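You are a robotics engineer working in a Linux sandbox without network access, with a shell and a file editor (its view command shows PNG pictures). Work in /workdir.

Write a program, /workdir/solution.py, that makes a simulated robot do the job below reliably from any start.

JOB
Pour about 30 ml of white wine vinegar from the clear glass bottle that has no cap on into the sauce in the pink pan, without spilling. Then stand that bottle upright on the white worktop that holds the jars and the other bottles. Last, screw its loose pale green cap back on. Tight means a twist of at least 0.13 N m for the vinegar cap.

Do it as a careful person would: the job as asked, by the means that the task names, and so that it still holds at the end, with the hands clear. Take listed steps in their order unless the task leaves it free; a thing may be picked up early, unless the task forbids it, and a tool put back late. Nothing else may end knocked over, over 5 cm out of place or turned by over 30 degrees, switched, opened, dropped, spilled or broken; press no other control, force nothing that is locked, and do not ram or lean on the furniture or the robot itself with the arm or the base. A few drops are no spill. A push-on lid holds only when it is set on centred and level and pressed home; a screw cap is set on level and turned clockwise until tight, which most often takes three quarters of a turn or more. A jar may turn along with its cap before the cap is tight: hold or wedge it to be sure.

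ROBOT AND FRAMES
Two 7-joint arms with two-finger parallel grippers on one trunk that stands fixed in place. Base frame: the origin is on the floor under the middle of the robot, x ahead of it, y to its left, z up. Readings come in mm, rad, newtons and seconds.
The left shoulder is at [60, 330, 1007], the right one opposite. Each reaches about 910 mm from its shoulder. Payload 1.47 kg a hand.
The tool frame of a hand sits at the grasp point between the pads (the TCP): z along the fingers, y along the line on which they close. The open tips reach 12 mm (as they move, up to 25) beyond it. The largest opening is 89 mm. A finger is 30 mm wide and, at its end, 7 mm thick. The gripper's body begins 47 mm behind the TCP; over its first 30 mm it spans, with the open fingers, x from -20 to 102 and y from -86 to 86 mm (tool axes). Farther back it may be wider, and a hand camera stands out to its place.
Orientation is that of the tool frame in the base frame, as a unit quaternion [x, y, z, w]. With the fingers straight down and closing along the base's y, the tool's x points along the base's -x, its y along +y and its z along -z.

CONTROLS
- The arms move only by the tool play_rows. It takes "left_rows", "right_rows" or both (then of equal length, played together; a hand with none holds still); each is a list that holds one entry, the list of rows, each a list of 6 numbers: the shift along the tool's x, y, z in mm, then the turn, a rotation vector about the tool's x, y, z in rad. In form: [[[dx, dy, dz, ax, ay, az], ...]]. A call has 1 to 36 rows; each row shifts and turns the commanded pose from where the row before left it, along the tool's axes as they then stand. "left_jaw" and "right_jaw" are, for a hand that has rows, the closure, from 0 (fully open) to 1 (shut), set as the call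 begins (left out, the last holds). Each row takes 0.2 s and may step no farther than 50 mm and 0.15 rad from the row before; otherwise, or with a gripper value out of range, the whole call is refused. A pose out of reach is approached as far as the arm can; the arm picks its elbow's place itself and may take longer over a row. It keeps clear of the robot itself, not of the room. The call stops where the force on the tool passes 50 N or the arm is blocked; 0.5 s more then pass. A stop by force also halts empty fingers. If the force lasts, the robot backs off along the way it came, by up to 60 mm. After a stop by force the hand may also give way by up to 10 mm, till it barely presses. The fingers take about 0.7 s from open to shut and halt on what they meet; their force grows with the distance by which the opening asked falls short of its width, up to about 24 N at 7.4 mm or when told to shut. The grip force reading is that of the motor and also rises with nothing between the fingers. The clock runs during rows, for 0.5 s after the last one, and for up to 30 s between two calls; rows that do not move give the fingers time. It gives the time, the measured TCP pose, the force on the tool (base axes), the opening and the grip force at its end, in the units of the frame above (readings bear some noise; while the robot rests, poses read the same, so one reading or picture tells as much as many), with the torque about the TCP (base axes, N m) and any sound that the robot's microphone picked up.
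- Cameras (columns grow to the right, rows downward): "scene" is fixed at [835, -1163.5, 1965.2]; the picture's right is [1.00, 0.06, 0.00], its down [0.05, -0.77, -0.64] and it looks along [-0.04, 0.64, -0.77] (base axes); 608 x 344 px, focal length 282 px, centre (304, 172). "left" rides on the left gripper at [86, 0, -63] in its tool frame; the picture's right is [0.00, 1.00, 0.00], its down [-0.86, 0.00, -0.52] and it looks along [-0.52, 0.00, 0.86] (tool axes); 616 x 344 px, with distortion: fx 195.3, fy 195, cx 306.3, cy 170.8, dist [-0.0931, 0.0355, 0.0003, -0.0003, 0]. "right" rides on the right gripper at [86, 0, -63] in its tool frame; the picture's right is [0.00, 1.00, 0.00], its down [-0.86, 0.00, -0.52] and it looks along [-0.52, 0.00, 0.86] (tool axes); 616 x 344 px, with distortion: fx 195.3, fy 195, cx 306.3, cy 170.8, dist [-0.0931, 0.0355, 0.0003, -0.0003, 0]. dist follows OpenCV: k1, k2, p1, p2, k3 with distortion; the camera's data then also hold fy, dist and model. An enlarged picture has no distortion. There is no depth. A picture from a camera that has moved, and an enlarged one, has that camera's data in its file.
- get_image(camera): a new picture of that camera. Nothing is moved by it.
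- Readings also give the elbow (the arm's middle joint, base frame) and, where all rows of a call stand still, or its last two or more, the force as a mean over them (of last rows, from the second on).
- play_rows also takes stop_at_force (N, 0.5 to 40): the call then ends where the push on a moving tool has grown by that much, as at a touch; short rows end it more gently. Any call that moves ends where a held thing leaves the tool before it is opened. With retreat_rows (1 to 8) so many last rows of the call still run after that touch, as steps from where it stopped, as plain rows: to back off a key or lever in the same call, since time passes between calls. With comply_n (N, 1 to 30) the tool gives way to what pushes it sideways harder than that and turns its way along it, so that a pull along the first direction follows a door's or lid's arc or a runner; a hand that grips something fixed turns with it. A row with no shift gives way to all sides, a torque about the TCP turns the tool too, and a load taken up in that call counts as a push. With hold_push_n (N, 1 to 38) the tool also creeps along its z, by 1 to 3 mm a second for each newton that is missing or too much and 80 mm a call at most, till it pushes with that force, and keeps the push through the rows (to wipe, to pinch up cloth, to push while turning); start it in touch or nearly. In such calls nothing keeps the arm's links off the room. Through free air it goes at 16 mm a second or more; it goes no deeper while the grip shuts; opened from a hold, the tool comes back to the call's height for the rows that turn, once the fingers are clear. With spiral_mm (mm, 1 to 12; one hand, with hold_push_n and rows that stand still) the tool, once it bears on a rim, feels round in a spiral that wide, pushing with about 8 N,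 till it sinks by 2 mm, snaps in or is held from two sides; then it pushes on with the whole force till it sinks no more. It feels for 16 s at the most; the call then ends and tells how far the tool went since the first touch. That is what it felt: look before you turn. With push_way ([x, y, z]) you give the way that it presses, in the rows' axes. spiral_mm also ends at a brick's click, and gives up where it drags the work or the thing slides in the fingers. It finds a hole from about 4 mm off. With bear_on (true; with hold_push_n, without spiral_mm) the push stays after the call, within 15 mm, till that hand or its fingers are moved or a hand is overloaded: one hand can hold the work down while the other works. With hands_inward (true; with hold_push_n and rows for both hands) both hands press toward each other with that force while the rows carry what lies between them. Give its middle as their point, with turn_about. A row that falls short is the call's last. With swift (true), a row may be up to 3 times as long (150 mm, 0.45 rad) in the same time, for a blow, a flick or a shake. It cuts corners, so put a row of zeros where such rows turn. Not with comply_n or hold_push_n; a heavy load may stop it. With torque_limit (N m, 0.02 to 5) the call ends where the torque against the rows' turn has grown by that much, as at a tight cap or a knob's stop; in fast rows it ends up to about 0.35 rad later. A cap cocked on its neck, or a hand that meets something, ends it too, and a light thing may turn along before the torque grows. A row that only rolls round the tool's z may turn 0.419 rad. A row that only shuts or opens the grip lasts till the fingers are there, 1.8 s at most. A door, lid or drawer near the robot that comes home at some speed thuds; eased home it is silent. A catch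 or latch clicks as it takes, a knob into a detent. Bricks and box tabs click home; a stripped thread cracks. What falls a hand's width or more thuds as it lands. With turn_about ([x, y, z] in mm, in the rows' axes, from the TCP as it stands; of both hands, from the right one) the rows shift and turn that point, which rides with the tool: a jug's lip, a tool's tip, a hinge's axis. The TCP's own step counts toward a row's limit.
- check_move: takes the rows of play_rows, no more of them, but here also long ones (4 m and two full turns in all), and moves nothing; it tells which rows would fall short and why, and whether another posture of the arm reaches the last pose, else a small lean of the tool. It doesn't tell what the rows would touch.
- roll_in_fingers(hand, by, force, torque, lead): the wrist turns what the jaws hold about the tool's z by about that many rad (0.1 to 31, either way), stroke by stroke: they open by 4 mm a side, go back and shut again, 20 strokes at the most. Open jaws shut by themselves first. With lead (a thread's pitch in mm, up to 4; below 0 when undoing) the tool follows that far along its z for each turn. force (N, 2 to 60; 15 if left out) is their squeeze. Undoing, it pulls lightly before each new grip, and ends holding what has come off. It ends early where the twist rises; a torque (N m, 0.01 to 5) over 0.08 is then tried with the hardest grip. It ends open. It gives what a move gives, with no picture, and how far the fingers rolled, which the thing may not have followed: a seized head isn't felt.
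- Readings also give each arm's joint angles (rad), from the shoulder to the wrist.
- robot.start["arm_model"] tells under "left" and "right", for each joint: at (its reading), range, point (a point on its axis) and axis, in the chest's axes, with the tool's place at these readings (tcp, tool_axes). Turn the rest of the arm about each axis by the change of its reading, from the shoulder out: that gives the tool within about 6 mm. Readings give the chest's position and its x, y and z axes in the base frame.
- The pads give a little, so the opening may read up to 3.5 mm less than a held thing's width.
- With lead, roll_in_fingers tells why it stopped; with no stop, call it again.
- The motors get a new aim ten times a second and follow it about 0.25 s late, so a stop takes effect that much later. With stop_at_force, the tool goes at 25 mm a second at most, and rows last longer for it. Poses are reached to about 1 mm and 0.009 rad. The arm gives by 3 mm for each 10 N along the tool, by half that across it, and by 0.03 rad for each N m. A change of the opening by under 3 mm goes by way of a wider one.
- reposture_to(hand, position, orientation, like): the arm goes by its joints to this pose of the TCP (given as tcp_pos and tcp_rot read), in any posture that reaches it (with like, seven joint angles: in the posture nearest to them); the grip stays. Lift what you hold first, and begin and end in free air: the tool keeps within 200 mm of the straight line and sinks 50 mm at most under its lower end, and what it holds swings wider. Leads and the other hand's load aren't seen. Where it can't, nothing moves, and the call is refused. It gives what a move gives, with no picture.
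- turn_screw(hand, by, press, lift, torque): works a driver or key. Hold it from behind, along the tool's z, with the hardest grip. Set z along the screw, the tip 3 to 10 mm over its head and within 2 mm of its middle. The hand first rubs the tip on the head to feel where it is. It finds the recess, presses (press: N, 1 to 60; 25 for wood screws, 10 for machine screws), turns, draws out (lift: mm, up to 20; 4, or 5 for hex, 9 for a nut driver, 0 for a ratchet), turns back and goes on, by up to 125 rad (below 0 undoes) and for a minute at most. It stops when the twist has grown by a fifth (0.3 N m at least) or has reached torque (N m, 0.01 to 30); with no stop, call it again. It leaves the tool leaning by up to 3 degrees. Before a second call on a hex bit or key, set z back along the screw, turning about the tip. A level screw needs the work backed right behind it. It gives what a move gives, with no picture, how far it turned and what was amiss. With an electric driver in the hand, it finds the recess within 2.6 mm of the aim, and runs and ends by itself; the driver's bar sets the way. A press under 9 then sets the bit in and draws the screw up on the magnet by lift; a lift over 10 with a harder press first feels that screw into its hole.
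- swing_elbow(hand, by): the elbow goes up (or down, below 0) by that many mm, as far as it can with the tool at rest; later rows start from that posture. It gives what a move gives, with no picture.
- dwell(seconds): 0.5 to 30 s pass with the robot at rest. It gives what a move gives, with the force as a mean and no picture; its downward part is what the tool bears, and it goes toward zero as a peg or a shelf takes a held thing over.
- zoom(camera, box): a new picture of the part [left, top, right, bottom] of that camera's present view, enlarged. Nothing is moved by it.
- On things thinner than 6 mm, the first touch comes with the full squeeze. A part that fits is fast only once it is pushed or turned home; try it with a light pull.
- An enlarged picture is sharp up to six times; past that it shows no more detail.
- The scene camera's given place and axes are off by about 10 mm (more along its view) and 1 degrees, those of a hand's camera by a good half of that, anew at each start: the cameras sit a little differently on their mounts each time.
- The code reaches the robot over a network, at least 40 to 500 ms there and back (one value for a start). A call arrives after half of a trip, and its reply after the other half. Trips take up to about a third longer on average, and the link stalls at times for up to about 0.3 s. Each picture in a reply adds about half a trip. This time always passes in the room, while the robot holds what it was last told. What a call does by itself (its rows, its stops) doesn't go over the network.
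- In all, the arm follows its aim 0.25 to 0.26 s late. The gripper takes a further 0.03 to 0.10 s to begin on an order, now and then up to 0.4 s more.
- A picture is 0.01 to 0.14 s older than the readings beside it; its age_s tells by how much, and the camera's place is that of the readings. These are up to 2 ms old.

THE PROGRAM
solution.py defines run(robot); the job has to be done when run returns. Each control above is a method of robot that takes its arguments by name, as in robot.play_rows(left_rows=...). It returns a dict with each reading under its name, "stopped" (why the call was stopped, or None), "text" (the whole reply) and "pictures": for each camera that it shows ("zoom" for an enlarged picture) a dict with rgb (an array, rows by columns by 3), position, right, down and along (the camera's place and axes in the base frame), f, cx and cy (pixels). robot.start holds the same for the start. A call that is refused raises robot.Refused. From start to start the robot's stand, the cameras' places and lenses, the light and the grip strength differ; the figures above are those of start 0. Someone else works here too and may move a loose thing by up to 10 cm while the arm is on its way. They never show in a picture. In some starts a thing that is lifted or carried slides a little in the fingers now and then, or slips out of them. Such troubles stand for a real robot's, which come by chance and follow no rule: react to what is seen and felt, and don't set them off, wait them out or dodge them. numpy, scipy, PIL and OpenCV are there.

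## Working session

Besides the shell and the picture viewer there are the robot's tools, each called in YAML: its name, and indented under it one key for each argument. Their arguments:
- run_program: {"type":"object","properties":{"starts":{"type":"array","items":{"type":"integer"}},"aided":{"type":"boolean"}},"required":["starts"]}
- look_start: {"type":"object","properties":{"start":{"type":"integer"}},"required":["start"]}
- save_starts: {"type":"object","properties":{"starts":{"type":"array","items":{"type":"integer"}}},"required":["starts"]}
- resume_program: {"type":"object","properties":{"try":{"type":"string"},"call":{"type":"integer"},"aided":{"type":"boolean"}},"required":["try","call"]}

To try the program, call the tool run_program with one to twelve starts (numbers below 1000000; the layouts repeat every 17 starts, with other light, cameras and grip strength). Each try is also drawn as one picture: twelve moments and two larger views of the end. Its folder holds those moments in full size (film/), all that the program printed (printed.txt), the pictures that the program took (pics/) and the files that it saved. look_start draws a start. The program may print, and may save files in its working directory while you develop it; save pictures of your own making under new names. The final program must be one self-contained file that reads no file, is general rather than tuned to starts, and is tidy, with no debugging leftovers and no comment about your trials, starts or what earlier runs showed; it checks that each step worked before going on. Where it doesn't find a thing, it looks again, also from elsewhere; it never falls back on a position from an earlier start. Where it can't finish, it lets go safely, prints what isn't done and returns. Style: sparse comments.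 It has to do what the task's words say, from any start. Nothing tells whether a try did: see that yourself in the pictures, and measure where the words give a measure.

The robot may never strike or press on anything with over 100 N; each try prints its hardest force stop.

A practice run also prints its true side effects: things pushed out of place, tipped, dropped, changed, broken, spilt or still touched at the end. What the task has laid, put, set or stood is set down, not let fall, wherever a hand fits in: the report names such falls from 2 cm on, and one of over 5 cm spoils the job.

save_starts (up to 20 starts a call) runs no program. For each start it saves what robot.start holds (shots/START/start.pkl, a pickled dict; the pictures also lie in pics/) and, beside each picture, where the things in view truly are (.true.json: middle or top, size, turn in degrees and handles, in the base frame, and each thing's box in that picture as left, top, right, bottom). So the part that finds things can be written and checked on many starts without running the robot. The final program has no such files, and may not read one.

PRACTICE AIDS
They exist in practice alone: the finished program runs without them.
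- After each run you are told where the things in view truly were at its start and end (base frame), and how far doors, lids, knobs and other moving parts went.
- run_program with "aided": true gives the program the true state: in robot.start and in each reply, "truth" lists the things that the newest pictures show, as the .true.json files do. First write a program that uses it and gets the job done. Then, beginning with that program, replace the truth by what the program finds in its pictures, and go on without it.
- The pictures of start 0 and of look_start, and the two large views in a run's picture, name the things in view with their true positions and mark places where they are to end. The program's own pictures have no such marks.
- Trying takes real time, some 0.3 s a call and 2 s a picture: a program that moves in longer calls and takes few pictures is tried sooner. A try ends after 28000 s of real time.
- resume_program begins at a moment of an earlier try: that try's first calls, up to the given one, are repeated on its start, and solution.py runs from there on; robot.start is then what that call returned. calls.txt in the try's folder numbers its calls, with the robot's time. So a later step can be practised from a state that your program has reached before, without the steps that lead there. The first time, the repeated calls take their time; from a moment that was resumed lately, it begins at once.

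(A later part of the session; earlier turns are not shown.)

View /workdir/pics/h0.png

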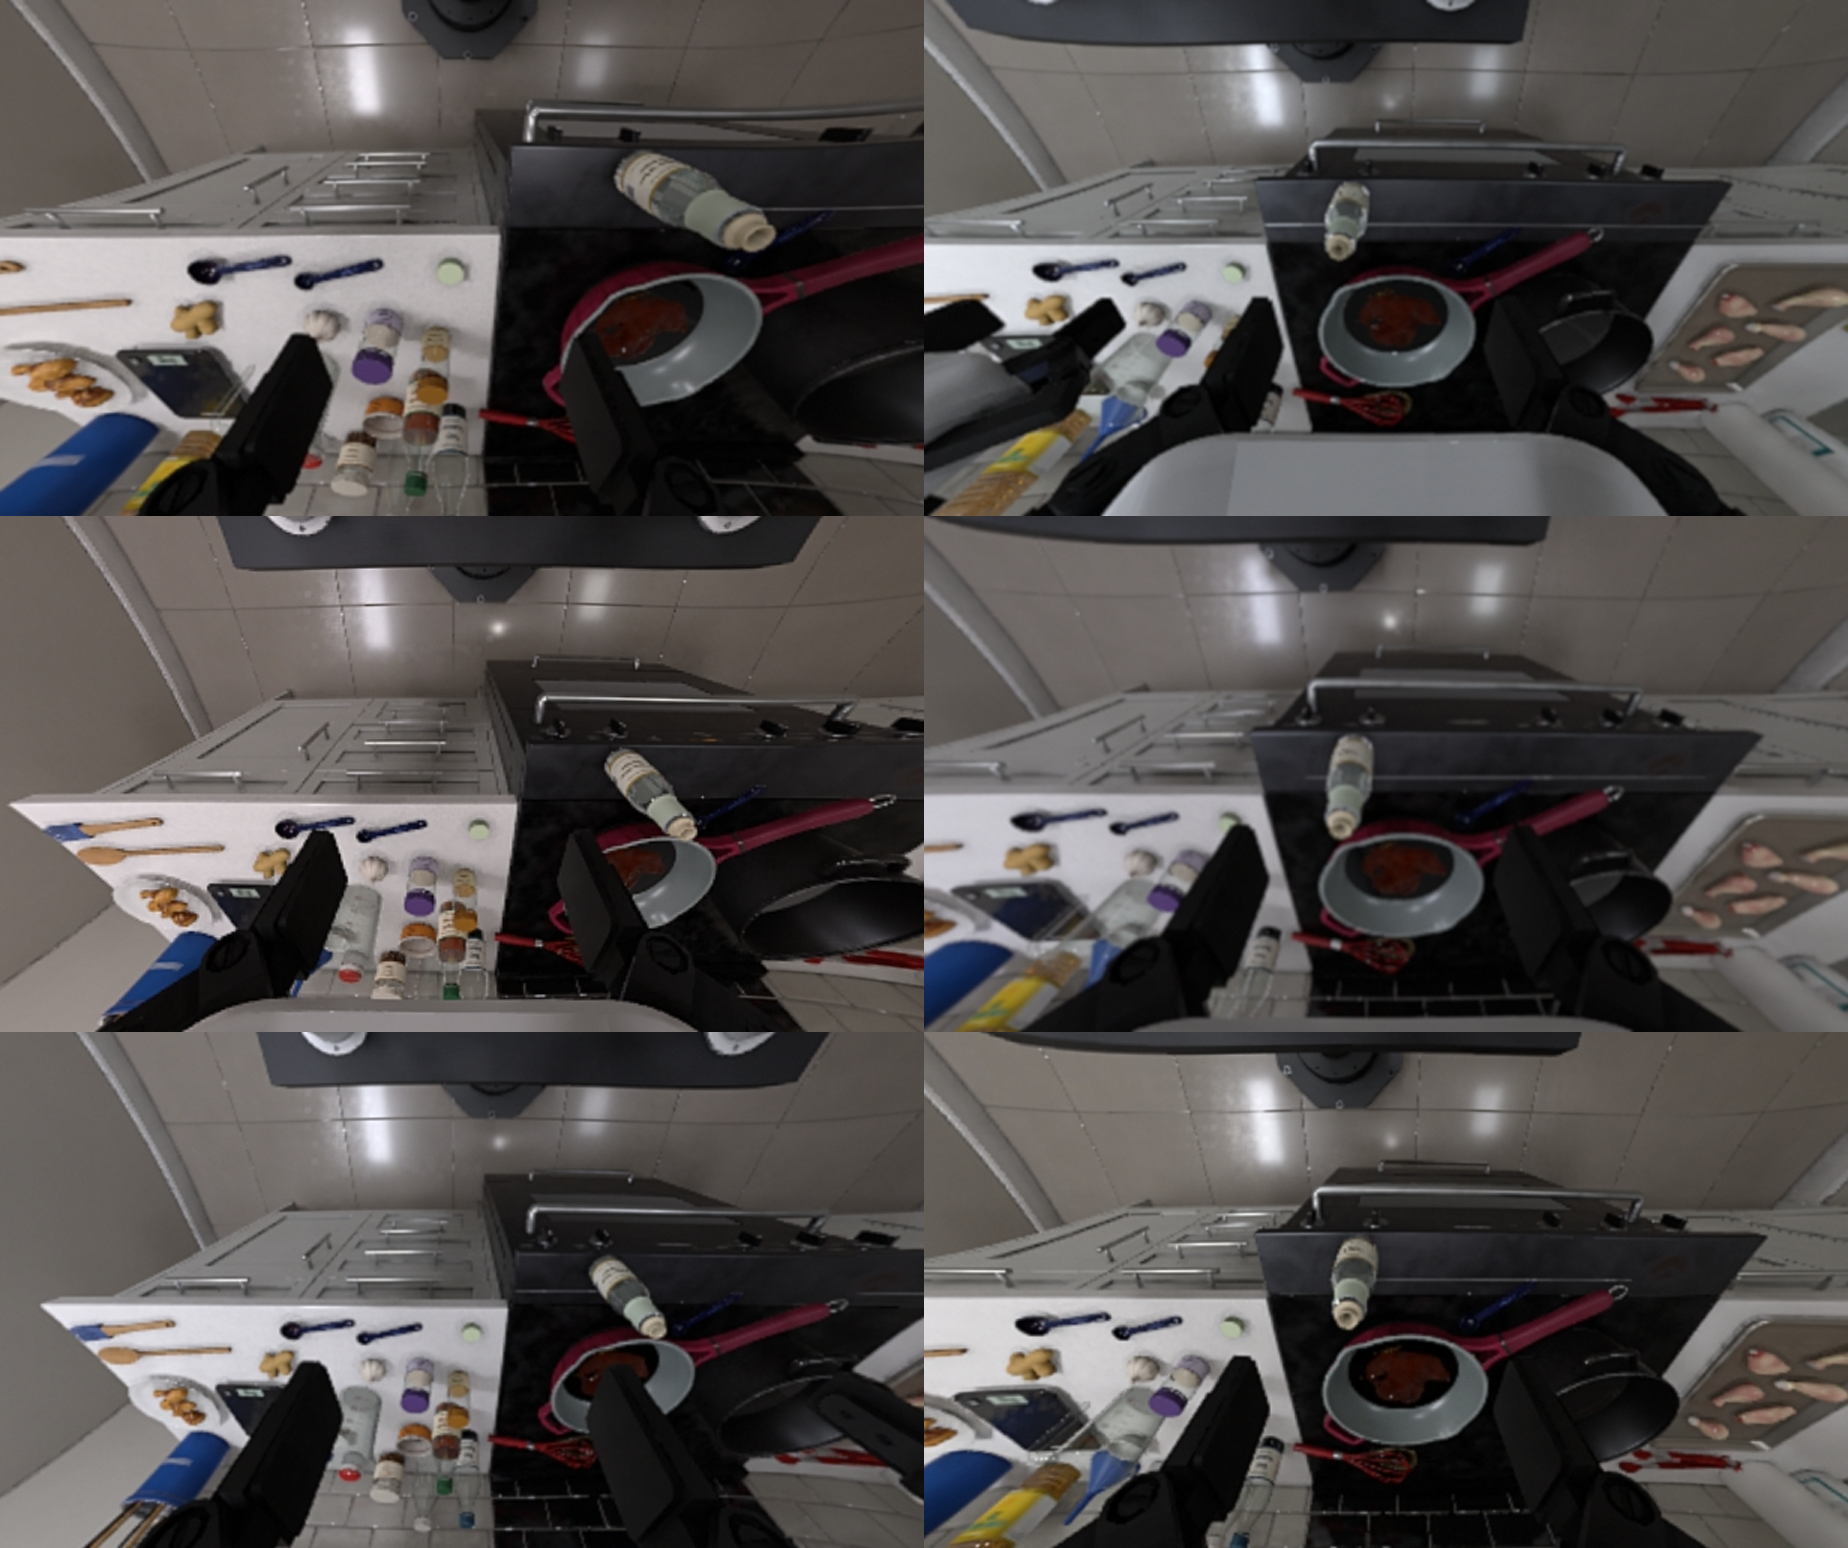

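```bash
cd /workdir; python3 -c "
import pickle,json,numpy as np
from scipy.spatial.transform import Rotation as R
np.set_printoptions(precision=3,suppress=True,linewidth=200)
for i in range(17):
    s=pickle.load(open(f'shots/{i}/start.pkl','rb'))
    for h in ['left','right']:
        p=s['pictures'][h]; M=R.from_quat(s[h+'_tcp_rot']).as_matrix()
        print(i,h,M.T@(p['position']-s[h+'_tcp_pos']),M.T@p['right'],M.T@p['along'],p['f'],p['cx'],p['cy'],p.get('dist'),p['rgb'].shape,s[h+'_finger_gap'],np.array(s[h+'_joint angles']))
"
```

```text
0 left [ 86.5   0.8 -63.7] [ 0.001  1.    -0.   ] [-0.516  0.001  0.856] 195.3 306.3 170.8 [-0.093  0.035  0.    -0.     0.   ] (344, 616, 3) 88.7 [ 0.929 -0.415 -0.157  1.443 -0.073  2.107 -2.395]
0 right [ 86.    0.  -63.6] [0.001 1.    0.   ] [-0.516  0.     0.857] 195.3 306.3 170.8 [-0.093  0.035  0.    -0.     0.   ] (344, 616, 3) 88.6 [ 0.661 -0.173 -0.016  1.571 -0.003  1.744 -2.496]
1 left [ 87.5  -0.7 -63.1] [-0.     1.    -0.001] [-0.517  0.001  0.856] 195.3 306.3 170.8 [-0.093  0.035  0.    -0.     0.   ] (344, 616, 3) 89.1 [ 0.916 -0.426 -0.305  1.508 -0.14   2.039 -2.567]
1 right [ 86.2   0.3 -63.7] [-0.     1.    -0.001] [-0.517  0.001  0.856] 195.3 306.3 170.8 [-0.093  0.035  0.    -0.     0.   ] (344, 616, 3) 88.8 [ 0.648 -0.052  0.065  1.443  0.003  1.751 -2.429]
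2 left [ 86.   -0.8 -63.7] [0.001 1.    0.   ] [-0.518  0.     0.856] 195.3 306.3 170.8 [-0.093  0.035  0.    -0.     0.   ] (344, 616, 3) 89.0 [ 1.379 -0.435 -0.555  1.414 -0.258  2.089 -2.405]
2 right [ 86.4   0.2 -63.5] [0.001 1.    0.   ] [-0.518  0.     0.855] 195.3 306.3 170.8 [-0.093  0.035  0.    -0.     0.   ] (344, 616, 3) 88.8 [ 1.133 -0.36  -0.422  1.703 -0.148  1.766 -2.436]
3 left [ 85.8  -0.5 -63.3] [ 0.001  1.    -0.   ] [-0.518  0.001  0.856] 195.3 306.3 170.8 [-0.093  0.035  0.    -0.     0.   ] (344, 616, 3) 88.8 [ 1.3   -0.574 -0.49   1.698 -0.279  1.948 -2.368]
3 right [ 86.1  -0.1 -63.6] [ 0.  1. -0.] [-0.517  0.001  0.856] 195.3 306.3 170.8 [-0.093  0.035  0.    -0.     0.   ] (344, 616, 3) 89.2 [ 0.679 -0.264  0.072  1.492  0.019  1.911 -2.388]
4 left [ 85.5   0.6 -63.6] [-0.     1.    -0.001] [-0.517  0.001  0.856] 195.3 306.3 170.8 [-0.093  0.035  0.    -0.     0.   ] (344, 616, 3) 88.6 [ 1.332 -0.745 -0.459  1.796 -0.34   2.014 -2.309]
4 right [ 86.   -0.2 -63.5] [-0.001  1.    -0.001] [-0.516  0.     0.856] 195.3 306.3 170.8 [-0.093  0.035  0.    -0.     0.   ] (344, 616, 3) 88.7 [ 0.653 -0.154 -0.026  1.445 -0.003  1.85  -2.517]
5 left [ 86.8  -0.5 -63.4] [ 0.     1.    -0.002] [-0.517  0.002  0.856] 195.3 306.3 170.8 [-0.093  0.035  0.    -0.     0.   ] (344, 616, 3) 88.6 [ 1.007 -0.29  -0.349  1.492 -0.105  1.92  -2.505]
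5 right [ 86.2   0.  -63.4] [-0.     1.    -0.002] [-0.517  0.002  0.856] 195.3 306.3 170.8 [-0.093  0.035  0.    -0.     0.   ] (344, 616, 3) 88.8 [ 0.686 -0.227  0.03   1.272  0.007  2.098 -2.423]
6 left [ 86.8   0.4 -63.8] [-0.  1. -0.] [-0.518  0.     0.855] 195.3 306.3 170.8 [-0.093  0.035  0.    -0.     0.   ] (344, 616, 3) 89.0 [ 1.166 -0.487 -0.431  1.574 -0.218  2.007 -2.456]
6 right [ 85.8   0.4 -63.6] [ 0.  1. -0.] [-0.518  0.     0.855] 195.3 306.3 170.8 [-0.093  0.035  0.    -0.     0.   ] (344, 616, 3) 89.1 [ 0.764 -0.134  0.073  1.396  0.01   1.88  -2.3  ]
7 left [ 86.6  -0.9 -63.7] [-0.001  1.     0.001] [-0.517 -0.002  0.856] 195.3 306.3 170.8 [-0.093  0.035  0.    -0.     0.   ] (344, 616, 3) 88.8 [ 0.888 -0.419 -0.278  1.634 -0.119  1.911 -2.548]
7 right [ 86.6   0.3 -63.5] [-0.001  1.     0.001] [-0.516 -0.002  0.856] 195.3 306.3 170.8 [-0.093  0.035  0.    -0.     0.   ] (344, 616, 3) 89.0 [ 0.597 -0.073  0.073  1.384  0.005  1.831 -2.47 ]
8 left [ 87.2   0.2 -63.6] [-0.     1.    -0.001] [-0.517  0.001  0.856] 195.3 306.3 170.8 [-0.093  0.035  0.    -0.     0.   ] (344, 616, 3) 88.8 [ 0.857 -0.349 -0.106  1.433 -0.04   2.054 -2.403]
8 right [ 85.8   0.2 -63.6] [-0.     1.    -0.001] [-0.517  0.001  0.856] 195.3 306.3 170.8 [-0.093  0.035  0.    -0.     0.   ] (344, 616, 3) 88.6 [ 0.613 -0.14   0.017  1.44   0.002  1.841 -2.512]
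9 left [ 86.    0.9 -63.7] [-0.001  1.    -0.001] [-0.518  0.001  0.855] 195.3 306.3 170.8 [-0.093  0.035  0.    -0.     0.   ] (344, 616, 3) 88.9 [ 0.908 -0.463 -0.148  1.452 -0.079  2.145 -2.41 ]
9 right [ 85.6  -0.4 -63.6] [-0.001  1.    -0.001] [-0.518  0.     0.855] 195.3 306.3 170.8 [-0.093  0.035  0.    -0.     0.   ] (344, 616, 3) 88.7 [ 0.593 -0.145  0.058  1.543  0.009  1.744 -2.489]
10 left [ 87.1  -0.3 -63.9] [0.    1.    0.001] [-0.518 -0.001  0.856] 195.3 306.3 170.8 [-0.093  0.035  0.    -0.     0.   ] (344, 616, 3) 88.7 [ 1.237 -0.702 -0.429  1.775 -0.3    2.005 -2.37 ]
10 right [ 86.3   0.4 -63.4] [0.    1.    0.001] [-0.517 -0.001  0.856] 195.3 306.3 170.8 [-0.093  0.035  0.    -0.     0.   ] (344, 616, 3) 88.8 [ 0.67  -0.169 -0.021  1.567 -0.003  1.744 -2.492]
11 left [ 85.373  -0.027 -63.671] [-0.001  1.    -0.002] [-0.516  0.001  0.857] 195.3 306.3 170.8 [-0.093  0.035  0.    -0.     0.   ] (344, 616, 3) 88.8 [ 0.808 -0.342 -0.065  1.48  -0.024  2.002 -2.403]
11 right [ 86.2    -0.246 -63.4  ] [-0.001  1.    -0.001] [-0.516  0.     0.856] 195.3 306.3 170.8 [-0.093  0.035  0.    -0.     0.   ] (344, 616, 3) 88.8 [ 0.679 -0.18   0.101  1.374  0.021  1.944 -2.353]
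12 left [ 86.9   0.2 -63.5] [-0.  1.  0.] [-0.516 -0.     0.856] 195.3 306.3 170.8 [-0.093  0.035  0.    -0.     0.   ] (344, 616, 3) 88.7 [ 1.077 -0.456 -0.389  1.497 -0.19   2.061 -2.508]
12 right [ 85.7   0.3 -63.3] [-0.001  1.    -0.   ] [-0.516 -0.     0.856] 195.3 306.3 170.8 [-0.093  0.035  0.    -0.     0.   ] (344, 616, 3) 88.7 [ 1.115 -0.312 -0.414  1.593 -0.129  1.834 -2.456]
13 left [ 85.3   0.4 -61.1] [ 0.001  1.    -0.001] [-0.517  0.001  0.856] 195.3 306.3 170.8 [-0.093  0.035  0.    -0.     0.   ] (344, 616, 3) 88.5 [ 1.157 -0.389 -0.44   1.627 -0.169  1.866 -2.445]
13 right [ 86.2   0.5 -63.5] [ 0.002  1.    -0.001] [-0.516  0.001  0.856] 195.3 306.3 170.8 [-0.093  0.035  0.    -0.     0.   ] (344, 616, 3) 89.2 [ 0.703 -0.164 -0.08   1.436 -0.014  1.869 -2.52 ]
14 left [ 85.7   0.6 -63.4] [-0.     1.    -0.001] [-0.517  0.001  0.856] 195.3 306.3 170.8 [-0.093  0.035  0.    -0.     0.   ] (344, 616, 3) 88.7 [ 1.323 -0.459 -0.522  1.527 -0.246  2.007 -2.402]
14 right [ 86.   -0.1 -63.4] [-0.     1.    -0.001] [-0.517  0.001  0.856] 195.3 306.3 170.8 [-0.093  0.035  0.    -0.     0.   ] (344, 616, 3) 88.8 [ 0.73  -0.304  0.009  1.487  0.002  1.957 -2.403]
15 left [ 85.9   0.6 -63.6] [-0.001  1.     0.   ] [-0.517 -0.001  0.856] 195.3 306.3 170.8 [-0.093  0.035  0.    -0.     0.   ] (344, 616, 3) 88.6 [ 0.909 -0.356 -0.279  1.632 -0.099  1.852 -2.522]
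15 right [ 86.2  -0.1 -63.8] [-0.001  1.     0.   ] [-0.517 -0.001  0.856] 195.3 306.3 170.8 [-0.093  0.035  0.    -0.     0.   ] (344, 616, 3) 88.9 [ 0.616 -0.155  0.031  1.553  0.005  1.744 -2.492]
16 left [ 85.4  -0.3 -63.5] [-0.     1.     0.002] [-0.517 -0.002  0.856] 195.3 306.3 170.8 [-0.093  0.035  0.    -0.     0.   ] (344, 616, 3) 88.9 [ 1.103 -0.316 -0.415  1.487 -0.134  1.941 -2.484]
16 right [ 86.399  -0.373 -63.4  ] [0.001 1.    0.001] [-0.517 -0.001  0.856] 195.3 306.3 170.8 [-0.093  0.035  0.    -0.     0.   ] (344, 616, 3) 88.9 [ 0.822 -0.159 -0.038  1.239 -0.005  2.061 -2.36 ]
```

look_start:
  start: 3

```text
time_s: 0.0
left_tcp_pos: [329.3, 211.7, 1226.8]
left_tcp_rot: [0.0, 1.0, 0.0, 0.0]
left_force: [0.5, 0.6, -0.3]
left_ft_torque: [0.03, -0.01, 0.06]
left_finger_gap: 88.8
left_finger_force: 0.1
left_joint angles: [1.3, -0.574, -0.49, 1.698, -0.279, 1.948, -2.368]
left_elbow: [51.7, 456.4, 1278.0]
right_tcp_pos: [308.3, -86.7, 1244.0]
right_tcp_rot: [0.0, 1.0, 0.0, 0.0]
right_force: [-0.1, -0.1, 0.3]
right_ft_torque: [-0.04, -0.02, 0.02]
right_finger_gap: 89.2
right_finger_force: 0.1
right_joint angles: [0.679, -0.264, 0.072, 1.492, 0.019, 1.911, -2.388]
right_elbow: [37.8, -346.3, 1302.6]
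chest position: [-0.1, 0.1, 1006.9]
chest axes: [[1.0, 0.0, 0.0], [0.0, 1.0, 0.0], [0.0, 0.0, 1.0]]
pictures: runs/002_start3/pics/000_scene.png, runs/002_start3/pics/000_right.png, runs/002_start3/pics/000_left.png
```

```bash
cd /workdir; python3 -c "
import cv2,numpy as np
for c in ('right','left'):
    ims=[cv2.imread(f'/workdir/shots/{i}/pics/000_{c}.png') for i in range(15)]
    cv2.imwrite(f'/workdir/pics/h_{c}.png',np.vstack([np.hstack(ims[j:j+3]) for j in range(0,15,3)]))
"
```

```text
(no output)
```

View /workdir/pics/h_right.png

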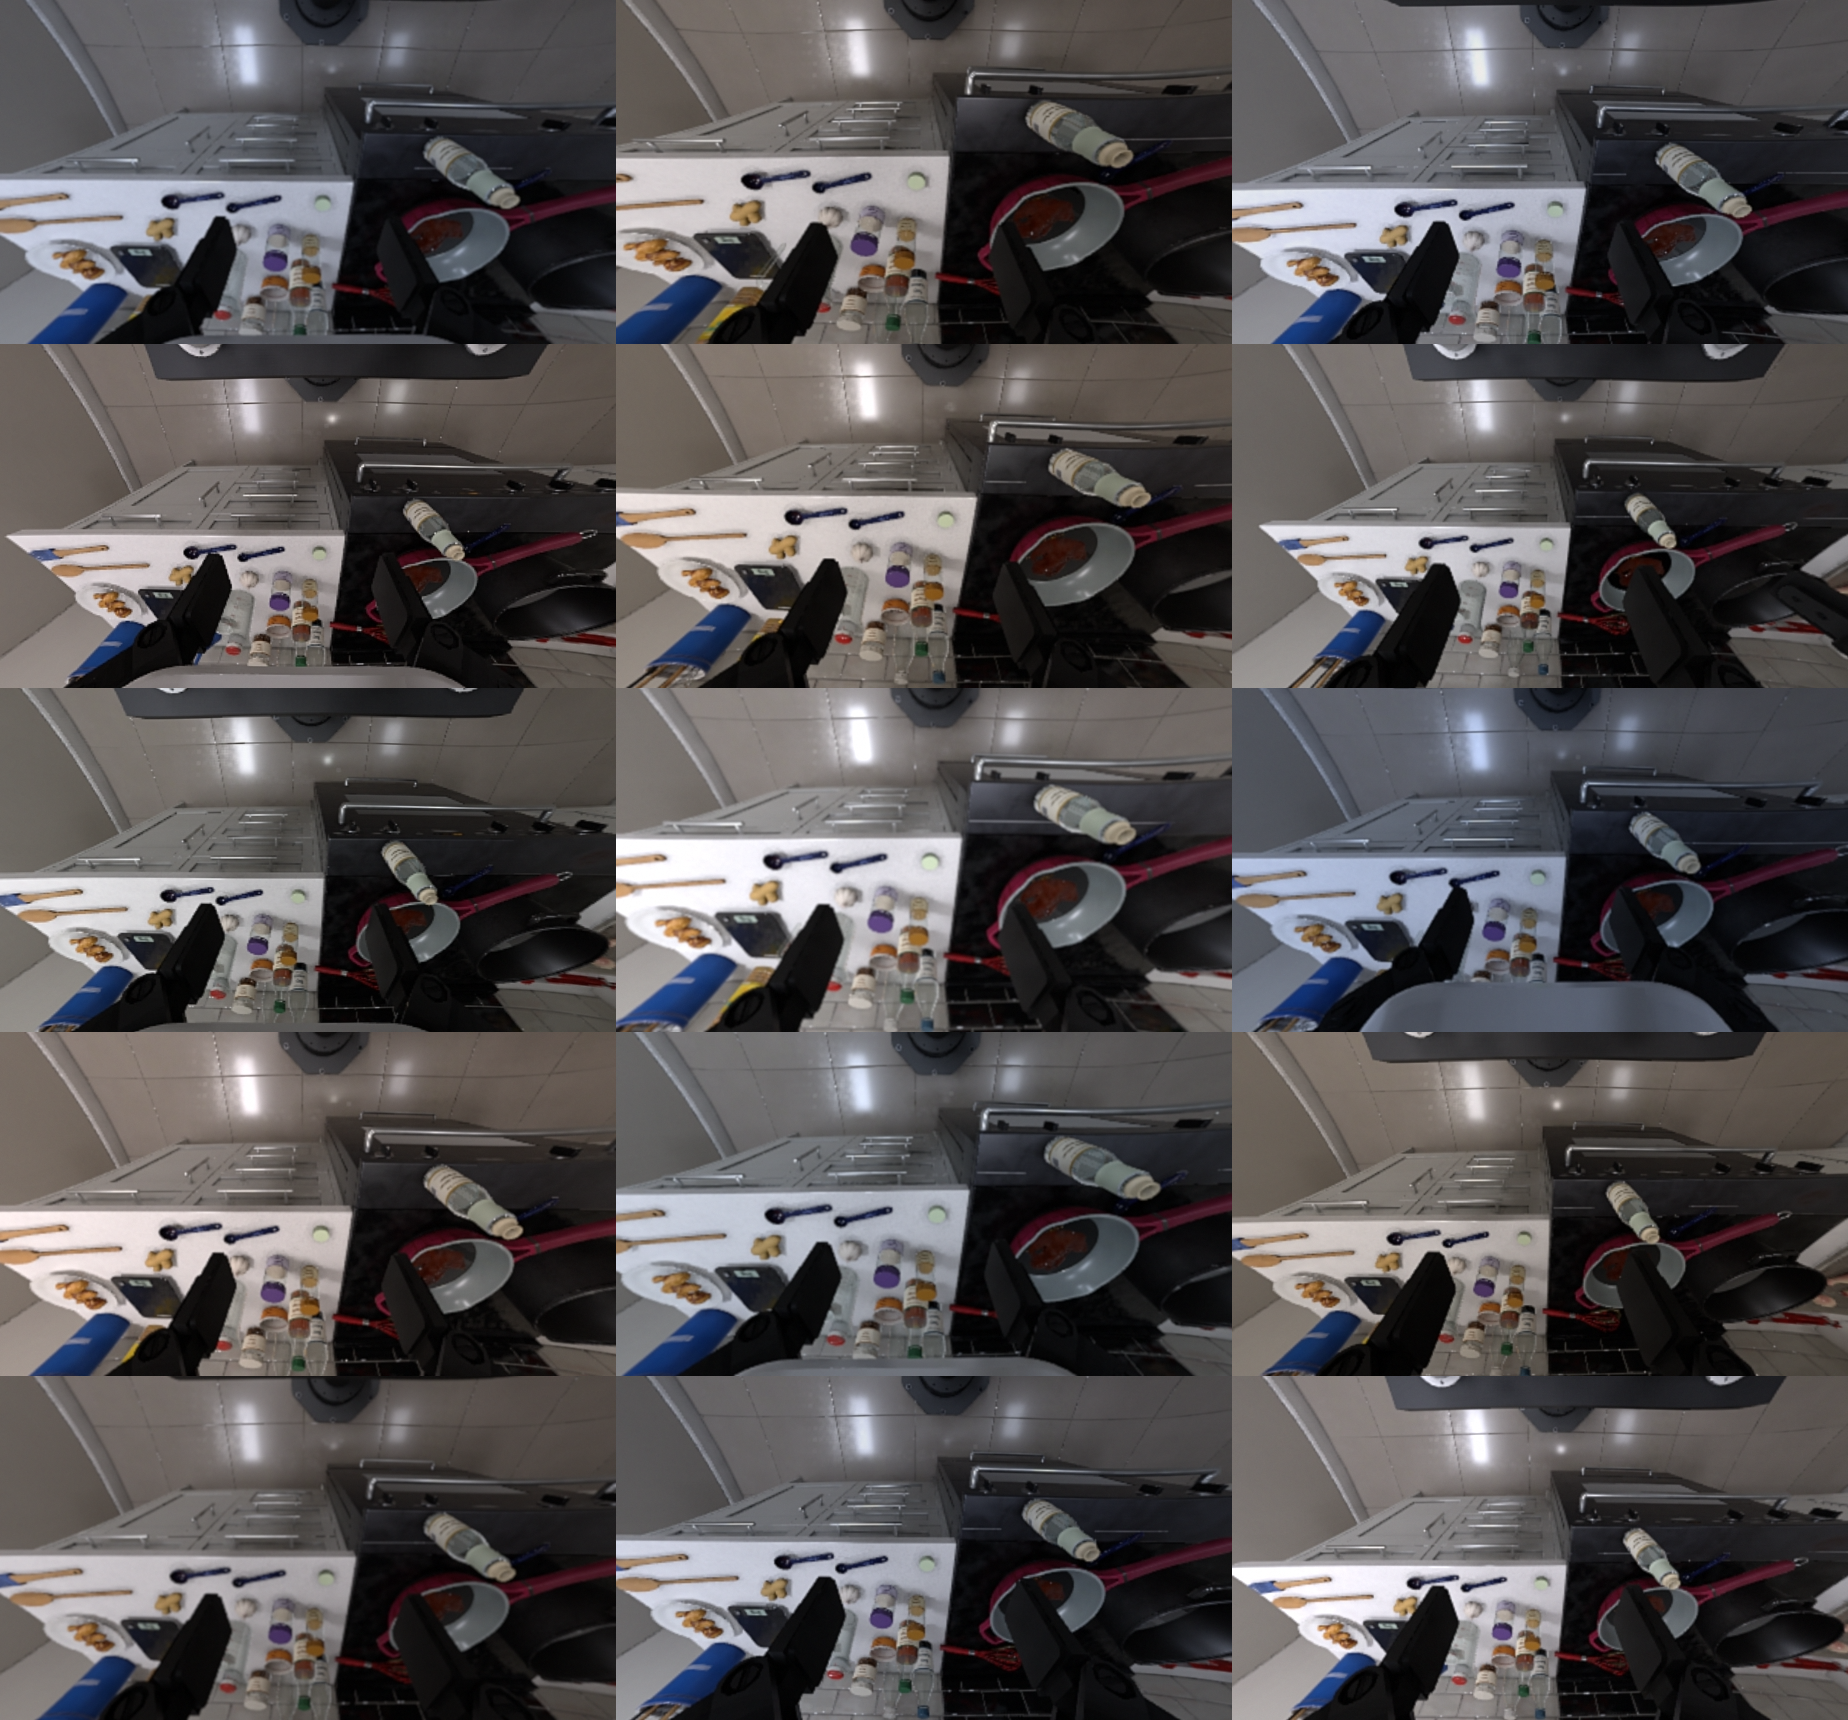

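```bash
mkdir -p /workdir/dev; cd /workdir; cat > dev/kin.py <<'EOF'
import numpy as np, pickle
from scipy.spatial.transform import Rotation as R
from scipy.optimize import least_squares
S=pickle.load(open('/workdir/shots/0/start.pkl','rb'))
class Arm:
    def __init__(s,h):
        m=S['arm_model'][h]; s.q0=np.array(m['at']); s.lim=np.array(m['range'])
        c=np.array([0,0,1007.]); s.P=np.array(m['point'])+c; s.A=np.array(m['axis']); s.A/=np.linalg.norm(s.A,axis=1)[:,None]
        s.t=np.array(m['tcp'])+c; s.M=np.array(m['tool_axes']).T
    def fk(s,q,pts=False):
        Rm=np.eye(3); t=np.zeros(3); out=[]
        for i in range(7):
            out.append(Rm@s.P[i]+t)
            r=R.from_rotvec(s.A[i]*(q[i]-s.q0[i])).as_matrix()
            t=t+Rm@(s.P[i]-r@s.P[i]); Rm=Rm@r
        if pts: return np.array(out)
        return Rm@s.t+t, Rm@s.M
    def ik(s,p,M,q):
        q0=np.array(q,float)
        def f(x):
            a,B=s.fk(x); return np.r_[(a-p)/100,R.from_matrix(B@M.T).as_rotvec()*3,(x-q0)*0.003]
        r=least_squares(f,np.clip(q0,s.lim[:,0]+1e-3,s.lim[:,1]-1e-3),bounds=s.lim.T)
        return r.x,np.linalg.norm(r.fun[:6])*100
def side(yaw,pitch=0,roll=0):
    y,p=np.radians([yaw,pitch])
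    z=np.array([np.cos(y)*np.cos(p),np.sin(y)*np.cos(p),-np.sin(p)]); yy=np.array([np.sin(y),-np.cos(y),0]); x=np.cross(yy,z)
    return np.c_[x,yy,z]@R.from_euler('z',roll,degrees=True).as_matrix()
if __name__=='__main__':
    np.set_printoptions(precision=2,suppress=True,linewidth=200)
    a=Arm('right')
    print(side(0))
    for name,p,M in [('pre',[350,80,990],side(45)),('grasp',[442,172,990],side(45)),('lift',[442,172,1090],side(45)),('pour',[604,285,1075],side(60)),('pourR',[604,285,1075],side(60,0,90)),('pourL',[740,160,1075],side(40,0,-90)),('place',[590,-60,985],side(27))]:
        for q in ([0.9,0,0,0.8,0,-0.7,0.6],[0.9,0,0,0.8,2.9,0.7,-2.4]):
            x,e=a.ik(np.array(p,float),M,q); print(name,x,round(e,1),a.fk(x,True)[[3,4]].round().tolist())
EOF
python3 dev/kin.py
cat > solution.py <<'EOF'
import numpy as np, pickle, time
from scipy.spatial.transform import Rotation as R
def run(robot):
    print([m for m in dir(robot) if not m.startswith('_')])
    print(robot.start.get('truth'))
    r=robot.play_rows(left_rows=[[[0,0,0,0,0,0]]*5]); print(r['text'], r.keys(), r['pictures'].keys())
    r=robot.play_rows(left_rows=[[[0,30,0,0,0,0]]*3]); print(r['text'], r['pictures'].keys())
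    for s in (0.5,0.5,0.5,2,2,2,2,5,5,5,5,10,10,10,30,30,30):
        r=robot.dwell(seconds=s); print(s,r['time_s'],r['left_force'],r['left_ft_torque'],r['right_force'],r['right_ft_torque'],r['left_tcp_pos'],r['left_tcp_rot'])
    print(r['text'])
    r=robot.check_move(right_rows=[[[-300,0,0,0,0,0],[-300,0,0,0,0,0]]]); print(r)
    r=robot.get_image(camera='right'); print(r['text'], r.keys())
    r=robot.zoom(camera='right',box=[410,125,530,215]); print(r['text'], {k:(v if k!='rgb' else v.shape) for k,v in r['pictures']['zoom'].items()})
    r=robot.zoom(camera='right',box=[200,100,400,300]); print({k:(v if k!='rgb' else v.shape) for k,v in r['pictures']['zoom'].items()})
    r=robot.zoom(camera='right',box=[0,0,616,344]); print({k:(v if k!='rgb' else v.shape) for k,v in r['pictures']['zoom'].items()})
    r=robot.zoom(camera='scene',box=[220,70,290,120]); print({k:(v if k!='rgb' else v.shape) for k,v in r['pictures']['zoom'].items()})
EOF
```

```text
[[ 0.  0.  1.]
 [ 0. -1.  0.]
 [ 1.  0.  0.]]
pre [ 1.14  0.42 -0.03  2.67  0.34 -1.52 -0.01] 0.0 [[131.0, -177.0, 1252.0], [175.0, -94.0, 914.0]]
pre [ 0.71 -0.2   0.16  2.72  3.05  0.95 -3.05] 55.3 [[48.0, -329.0, 1304.0], [222.0, -134.0, 1070.0]]
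grasp [ 1.12  0.61 -0.12  2.23  0.25 -1.26 -0.01] 0.0 [[157.0, -142.0, 1217.0], [267.0, -2.0, 914.0]]
grasp [ 2.35  2.05 -1.62  2.18  3.05  0.62 -1.02] 0.0 [[-86.0, -108.0, 873.0], [222.0, 43.0, 950.0]]
lift [ 1.11  0.33 -0.08  2.26  0.28 -1.04 -0.12] 0.0 [[129.0, -202.0, 1267.0], [261.0, 4.0, 1015.0]]
lift [ 2.4   0.99 -1.64  2.12  3.05  0.52 -2.08] 0.0 [[-83.0, -127.0, 1172.0], [221.0, 44.0, 1127.0]]
pour [ 0.77  0.94 -0.12  1.24 -0.55 -0.71  0.53] 0.0 [[256.0, -149.0, 1138.0], [514.0, 52.0, 1010.0]]
pour [ 0.9   0.69 -0.11  1.29  2.61  0.47 -2.59] 0.0 [[205.0, -157.0, 1201.0], [446.0, 91.0, 1140.0]]
pourR [ 0.42  0.98  0.58  1.34 -0.46 -0.58  1.48] 0.0 [[293.0, -195.0, 1133.0], [474.0, 75.0, 999.0]]
pourR [ 0.58  0.72  0.37  1.24  2.59  0.36 -1.3 ] 0.0 [[243.0, -189.0, 1194.0], [463.0, 82.0, 1148.0]]
pourL [ 0.91  1.1  -0.82  1.16 -0.28 -0.7  -0.63] 0.0 [[260.0, -134.0, 1109.0], [591.0, -46.0, 1030.0]]
pourL [ 0.26  1.04  0.71  1.26 -0.05 -0.59 -2.12] 0.0 [[315.0, -227.0, 1120.0], [525.0, 32.0, 1010.0]]
place [ 0.74  0.58 -0.3   2.37  0.01 -1.36  0.16] 0.0 [[221.0, -205.0, 1224.0], [376.0, -183.0, 910.0]]
place [ 0.75  0.11 -0.31  2.4   3.05  0.94 -3.05] 13.2 [[131.0, -285.0, 1293.0], [374.0, -180.0, 1062.0]]
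```

run_program:
  starts: [0]
  aided: true

```text
start 0: the program ran to its end; ended at 163 s after 25 calls; force stops 0; side effects: none; picture: runs/003_start0/film.png
truly, at the start (base frame, mm): vinegar bottle middle [442.0, 172.0, 998.0], turned -59.0 degrees; saute pan middle [617.0, 317.0, 950.0], turned -139.0 degrees; second worktop top [838.0, -433.0, 910.0], turned -90.0 degrees; vinegar cap middle [580.0, -50.0, 918.0], turned -90.0 degrees; garlic powder lid middle [680.0, -155.0, 1002.0], turned -102.0 degrees; teaspoon measure middle [584.0, -209.0, 913.0], turned -78.0 degrees; ground ginger lid middle [710.0, -75.0, 1016.0], turned -82.0 degrees; garlic powder jar middle [680.0, -155.0, 958.0], turned -102.0 degrees; front right burner knob middle [421.0, 90.0, 838.0], turned to 0.0 degrees (shut 0.0, open 160.0); ground ginger jar middle [710.0, -75.0, 965.0], turned -82.0 degrees; garlic bulb middle [680.0, -255.0, 936.0], turned -90.0 degrees; tablespoon measure middle [570.0, -348.0, 914.0], turned -85.0 degrees
truly, at the end (base frame, mm): vinegar bottle middle [442.0, 172.0, 998.0], turned -59.0 degrees; saute pan middle [617.0, 317.0, 950.0], turned -139.0 degrees; second worktop top [838.0, -433.0, 910.0], turned -90.0 degrees; vinegar cap middle [580.0, -50.0, 918.0], turned -90.0 degrees; garlic powder lid middle [680.0, -155.0, 1002.0], turned -102.0 degrees; teaspoon measure middle [584.0, -209.0, 913.0], turned -78.0 degrees; ground ginger lid middle [710.0, -75.0, 1016.0], turned -82.0 degrees; garlic powder jar middle [680.0, -155.0, 958.0], turned -102.0 degrees; front right burner knob middle [421.0, 90.0, 838.0], turned to 0.0 degrees (shut 0.0, open 160.0); ground ginger jar middle [710.0, -75.0, 965.0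], turned -82.0 degrees; garlic bulb middle [680.0, -255.0, 936.0], turned -90.0 degrees; tablespoon measure middle [570.0, -348.0, 914.0], turned -85.0 degrees
truly, parts that move: front right burner knob turns from 0 (shut) to 160 (open) degrees: 0 at the start, 0 to 0 on the way, 0 at the end
'tilt': 0, 'foot_top_z': [910.0, 926.0]}, {'name': 'garlic powder lid', 'centre': [680.0, -155.0, 1002.0], 'size': [54.0, 53.0, 15.0], 'yaw': -102.0, 'tilt': 0, 'foot_top_z': [994.0, 1009.0]}, {'name': 'teaspoon measure', 'centre': [584.0, -209.0, 913.0], 'size': [133.0, 30.0, 15.0], 'yaw': -78.0, 'tilt': 5, 'foot_top_z': [899.0, 927.0]}, {'name': 'ground ginger lid', 'centre': [710.0, -75.0, 1016.0], 'size': [43.0, 43.0, 15.0], 'yaw': -82.0, 'tilt': 0, 'foot_top_z': [1008.0, 1023.0]}, {'name': 'garlic powder jar', 'centre': [680.0, -155.0, 958.0], 'size': [56.0, 56.0, 96.0], 'yaw': -102.0, 'tilt': 0, 'foot_top_z': [910.0, 1006.0]}, {'name': 'front right burner knob', 'centre': [421.0, 90.0, 838.0], 'handles': [[413.0, 90.0, 838.0]], 'moves': 'turns', 'axis': [1.0, 0.0, 0.0], 'pivot': [437.0, 90.0, 838.0], 'now': 0.0, 'shut_open': [0.0, 160.0]}, {'name': 'ground ginger jar', 'centre': [710.0, -75.0, 965.0], 'size': [45.0, 45.0, 110.0], 'yaw': -82.0, 'tilt': 0, 'foot_top_z': [910.0, 1020.0]}, {'name': 'garlic bulb', 'centre': [680.0, -255.0, 936.0], 'size': [56.0, 56.0, 51.0], 'yaw': -90.0, 'tilt': 0, 'foot_top_z': [910.0, 961.0]}, {'name': 'tablespoon measure', 'centre': [570.0, -348.0, 914.0], 'size': [145.0, 42.0, 21.0], 'yaw': -85.0, 'tilt': 8, 'foot_top_z': [893.0, 935.0]}], 'pictures': {}}
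taken dict_keys(['stopped', 'text', 'taken', 'truth', 'pictures'])
3.61 times; it has an f, cx and cy of its own {'position': array([ 295.3,  -89.5, 1256.7]), 'right': array([-8.e-04,  1.e+00, -1.e-04]), 'down': array([8.564e-01, 7.000e-04, 5.162e-01]), 'along': array([ 5.162e-01,  3.000e-04, -8.565e-01]), 'f': 705.8, 'cx': -314.8, 'cy': 176.8, 'age_s': 0.035, 'rgb': (346, 616, 3)}
{'position': array([ 295.3,  -89.5, 1256.8]), 'right': array([-8.e-04,  1.e+00, -1.e-04]), 'down': array([8.565e-01, 6.000e-04, 5.162e-01]), 'along': array([ 5.162e-01,  4.000e-04, -8.565e-01]), 'f': 322.2, 'cx': 318.9, 'cy': 121.3, 'age_s': 0.027, 'rgb': (346, 616, 3)}
{'position': array([ 295.3,  -89.5, 1256.8]), 'right': array([-8.e-04,  1.e+00, -1.e-04]), 'down': array([8.564e-01, 7.000e-04, 5.162e-01]), 'along': array([ 5.162e-01,  4.000e-04, -8.564e-01]), 'f': 185.8, 'cx': 306.5, 'cy': 172.0, 'age_s': 0.053, 'rgb': (346, 616, 3)}
{'position': array([  835. , -1163.5,  1965.2]), 'right': array([0.998 , 0.0628, 0.    ]), 'down': array([ 0.0483, -0.7682, -0.6384]), 'along': array([-0.0401,  0.6371, -0.7697]), 'f': 1939.7, 'cx': 641.1, 'cy': 701.8, 'age_s': 0.114, 'rgb': (344, 608, 3)}
```

```bash
cd /workdir; ls -R runs/003_start0 | head -60; cut -c1-330 runs/003_start0/printed.txt | grep -v "^\[{'name" | head -100; cat runs/003_start0/calls.txt | cut -c1-200 | head -8
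```

```text
runs/003_start0:
calls.txt
film
film.png
pics
printed.txt
solution.py

runs/003_start0/film:
00_0s.png
01_5s.png
02_17s.png
03_22s.png
04_28s.png
05_33s.png
06_50s.png
07_60s.png
08_71s.png
09_101s.png
10_163s.png
11_163s.png

runs/003_start0/pics:
000_left.json
000_left.png
000_right.json
000_right.png
000_scene.json
000_scene.png
034_right.json
034_right.png
035_zoom.json
035_zoom.png
036_zoom.json
036_zoom.png
037_zoom.json
037_zoom.png
038_zoom.json
038_zoom.png
['Refused', 'start']
time_s: 1.6
left_tcp_pos: [270.9, 171.0, 1290.7]
left_tcp_rot: [0.0, 1.0, 0.0, 0.0]
left_force: [0.1, -0.6, 0.1]
left_mean force: [0.24, -0.12, -0.11]
left_ft_torque: [-0.05, -0.01, 0.02]
left_finger_gap: 88.7
left_finger_force: 0.1
left_joint angles: [0.929, -0.415, -0.157, 1.443, -0.073, 2.107, -2.395]
left_elbow: [22.5, 392.3, 1297.2]
right_tcp_pos: [381.3, -89.4, 1193.1]
right_tcp_rot: [0.0, 1.0, 0.0, 0.0]
right_force: [-0.2, 0.4, -0.6]
right_mean force: [-0.11, -0.02, -0.35]
right_ft_torque: [0.02, -0.02, 0.0]
right_finger_gap: 88.6
right_finger_force: 0.0
right_joint angles: [0.661, -0.173, -0.016, 1.571, -0.003, 1.744, -2.496]
right_elbow: [61.5, -329.3, 1304.2]
left joints allow a turn about the tool's z of: [1.745, -6.283]
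chest position: [0.1, -0.0, 1007.1]
chest axes: [[1.0, 0.0, 0.0], [0.0, 1.0, 0.0], [0.0, 0.0, 1.0]] dict_keys(['stopped', 'text', 'time_s', 'left_tcp_pos', 'left_tcp_rot', 'left_force', 'left_mean force', 'left_ft_torque', 'left_finger_gap', 'left_finger_force', 'left_joint angles', 'left_elbow', 'right_tcp_pos', 'right_tcp_rot', 'right_force', 'right_mean force',
time_s: 2.8
left_tcp_pos: [271.7, 262.2, 1290.2]
left_tcp_rot: [0.001, 1.0, -0.001, -0.001]
left_force: [0.4, -0.9, -0.3]
left_ft_torque: [0.03, 0.03, -0.03]
left_finger_gap: 88.7
left_finger_force: 0.1
left_joint angles: [0.902, -0.562, -0.262, 1.515, -0.164, 2.164, -2.555]
left_elbow: [4.7, 426.2, 1281.4]
right_tcp_pos: [381.3, -89.6, 1193.1]
right_tcp_rot: [0.0, 1.0, 0.0, 0.0]
right_force: [0.1, 0.0, 0.3]
right_ft_torque: [0.01, 0.03, 0.02]
right_finger_gap: 88.6
right_finger_force: 0.0
right_joint angles: [0.661, -0.175, -0.016, 1.573, -0.003, 1.744, -2.496]
right_elbow: [61.5, -329.3, 1304.2]
left joints allow a turn about the tool's z of: [1.571, -6.283]
chest position: [0.1, -0.1, 1007.1]
chest axes: [[1.0, 0.0, 0.0], [0.0, 1.0, 0.0001], [0.0, -0.0001, 1.0]] dict_keys([])
0.5 3.9 [0.6, 0.2, 0.2] [-0.01, 0.03, 0.01] [-0.4, 0.3, 0.0] [-0.07, 0.01, -0.02] [271.6, 262.0, 1290.6] [0.0, 1.0, 0.0, 0.0]
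0.5 5.0 [0.2, 1.5, 0.7] [0.0, 0.01, 0.03] [-0.8, 0.4, 0.8] [0.0, 0.04, 0.01] [271.6, 262.0, 1290.6] [0.0, 1.0, 0.0, 0.0]
0.5 6.1 [0.2, -0.3, 0.2] [0.0, -0.01, 0.0] [-0.3, 0.0, -1.1] [0.02, 0.0, -0.03] [271.6, 262.0, 1290.6] [0.0, 1.0, 0.0, 0.0]
2 8.7 [-0.5, 0.1, 0.6] [0.05, -0.01, 0.01] [0.9, -0.5, 0.3] [-0.01, -0.01, 0.01] [271.6, 262.0, 1290.6] [0.0, 1.0, 0.0, 0.0]
2 11.3 [0.6, 0.2, -0.2] [-0.03, 0.02, -0.03] [0.3, 0.0, -0.3] [-0.01, 0.0, 0.0] [271.6, 262.0, 1290.6] [0.0, 1.0, 0.0, 0.0]
2 13.9 [0.0, 0.8, -0.1] [0.02, 0.0, 0.02] [-0.1, -0.5, 0.1] [0.01, -0.03, 0.0] [271.5, 262.0, 1290.6] [0.0, 1.0, 0.0, 0.0]
2 16.5 [-0.8, 0.0, 0.4] [0.0, 0.0, 0.01] [0.3, -0.1, -0.8] [0.0, 0.03, 0.03] [271.6, 262.0, 1290.6] [0.0, 1.0, 0.0, 0.0]
5 22.1 [-0.2, 0.0, -1.1] [-0.03, -0.03, 0.06] [0.2, 0.4, 0.0] [0.0, -0.05, 0.0] [271.6, 262.0, 1290.6] [0.0, 1.0, 0.0, 0.0]
5 27.7 [0.0, -0.5, -0.7] [-0.03, -0.04, 0.02] [1.1, -0.1, 0.8] [0.01, 0.01, 0.08] [271.6, 262.0, 1290.6] [0.0, 1.0, 0.0, 0.0]
5 33.3 [-1.5, 0.3, -0.2] [-0.01, -0.01, 0.02] [0.1, -0.4, -0.1] [0.01, 0.01, 0.0] [271.6, 262.0, 1290.6] [0.0, 1.0, 0.0, 0.0]
5 38.9 [0.3, 0.0, 0.5] [-0.01, -0.01, -0.03] [0.5, -0.3, -0.1] [0.01, -0.03, -0.03] [271.6, 262.0, 1290.6] [0.0, 1.0, 0.0, 0.0]
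10 49.5 [0.1, 0.3, 0.2] [-0.03, -0.03, 0.0] [0.3, 0.6, 0.1] [-0.03, 0.0, 0.05] [271.6, 262.0, 1290.6] [0.0, 1.0, 0.0, 0.0]
10 60.1 [-0.4, -0.4, 0.5] [0.02, -0.02, -0.04] [0.1, 0.2, 0.3] [-0.03, -0.03, -0.03] [271.6, 262.0, 1290.6] [0.0, 1.0, 0.0, 0.0]
10 70.7 [-0.7, -0.1, -0.6] [0.0, 0.05, 0.02] [0.1, -0.7, -0.7] [-0.03, -0.01, 0.02] [271.6, 262.0, 1290.6] [0.0, 1.0, 0.0, 0.0]
30 101.3 [0.1, 0.7, -0.1] [0.05, -0.01, 0.05] [0.0, 1.4, 0.6] [0.03, 0.01, 0.02] [271.6, 262.0, 1290.6] [0.0, 1.0, 0.0, 0.0]
30 131.9 [0.2, 0.5, -0.1] [-0.03, -0.01, 0.0] [0.2, 0.0, 0.8] [0.01, -0.01, -0.02] [271.6, 262.0, 1290.6] [0.0, 1.0, 0.0, 0.0]
30 162.5 [0.1, 0.4, -0.3] [0.0, -0.01, -0.02] [0.3, -0.1, 0.7] [0.02, 0.01, 0.02] [271.5, 262.0, 1290.6] [0.0, 1.0, 0.0, 0.0]
time_s: 162.5
left_tcp_pos: [271.5, 262.0, 1290.6]
left_tcp_rot: [0.0, 1.0, 0.0, 0.0]
left_force: [0.1, 0.4, -0.3]
left_mean force: [0.01, -0.02, -0.05]
left_ft_torque: [0.0, -0.01, -0.02]
left_finger_gap: 88.7
left_finger_force: 0.0
left_joint angles: [0.902, -0.56, -0.26, 1.513, -0.166, 2.166, -2.555]
left_elbow: [4.7, 426.2, 1281.4]
right_tcp_pos: [381.3, -89.5, 1193.1]
right_tcp_rot: [0.0, 1.0, 0.0, 0.0]
right_force: [0.3, -0.1, 0.7]
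right_mean force: [-0.01, -0.03, 0.03]
right_ft_torque: [0.02, 0.01, 0.02]
right_finger_gap: 88.6
right_finger_force: 0.2
right_joint angles: [0.661, -0.173, -0.016, 1.573, -0.003, 1.744, -2.496]
right_elbow: [61.5, -329.3, 1304.2]
chest position: [0.1, -0.0, 1007.1]
chest axes: [[1.0, 0.0, 0.0], [0.0, 1.0, 0.0], [0.0, 0.0, 1.0]]
{'stopped': None, 'text': 'right hand would fall short: row 1, 2 (row 1: the arm is stretched; short by 115.0 mm and 0.0 rad; no clear posture reaches the last pose from here)', 'right hand would fall short': 'row 1, 2 (row 1: the arm is stretched; short by 115.0 mm and 0.0 rad; no clear posture reaches the last pose from here)'
taken dict_keys(['stopped', 'text', 'taken', 'truth', 'pictures'])
3.61 times; it has an f, cx and cy of its own {'position': array([ 295.3,  -89.5, 1256.7]), 'right': array([-8.e-04,  1.e+00, -1.e-04]), 'down': array([8.564e-01, 7.000e-04, 5.162e-01]), 'along': array([ 5.162e-01,  3.000e-04, -8.565e-01]), 'f': 705.8, 'cx': -314.8, 'cy': 176.8, 'age_s': 0.035, 'rgb': (346, 616, 3)}
{'position': array([ 295.3,  -89.5, 1256.8]), 'right': array([-8.e-04,  1.e+00, -1.e-04]), 'down': array([8.565e-01, 6.000e-04, 5.162e-01]), 'along': array([ 5.162e-01,  4.000e-04, -8.565e-01]), 'f': 322.2, 'cx': 318.9, 'cy': 121.3, 'age_s': 0.027, 'rgb': (346, 616, 3)}
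{'position': array([ 295.3,  -89.5, 1256.8]), 'right': array([-8.e-04,  1.e+00, -1.e-04]), 'down': array([8.564e-01, 7.000e-04, 5.162e-01]), 'along': array([ 5.162e-01,  4.000e-04, -8.564e-01]), 'f': 185.8, 'cx': 306.5, 'cy': 172.0, 'age_s': 0.053, 'rgb': (346, 616, 3)}
{'position': array([  835. , -1163.5,  1965.2]), 'right': array([0.998 , 0.0628, 0.    ]), 'down': array([ 0.0483, -0.7682, -0.6384]), 'along': array([-0.0401,  0.6371, -0.7697]), 'f': 1939.7, 'cx': 641.1, 'cy': 701.8, 'age_s': 0.114, 'rgb': (344, 608, 3)}
1 1.6 s play_rows
2 2.8 s play_rows
3 3.9 s dwell
4 5.0 s dwell
5 6.1 s dwell
6 8.7 s dwell
7 11.3 s dwell
8 13.9 s dwell
```

```bash
cd /workdir; python3 -c "
import cv2,numpy as np
ims=[cv2.imread(f'runs/003_start0/pics/{n}_zoom.png') for n in ('035','036','037','038')]
ims=[cv2.resize(i,(924,519),interpolation=cv2.INTER_CUBIC) for i in ims]
cv2.imwrite('pics/z.png',np.vstack([np.hstack(ims[:2]),np.hstack(ims[2:])]))"
```

```text
(no output)
```

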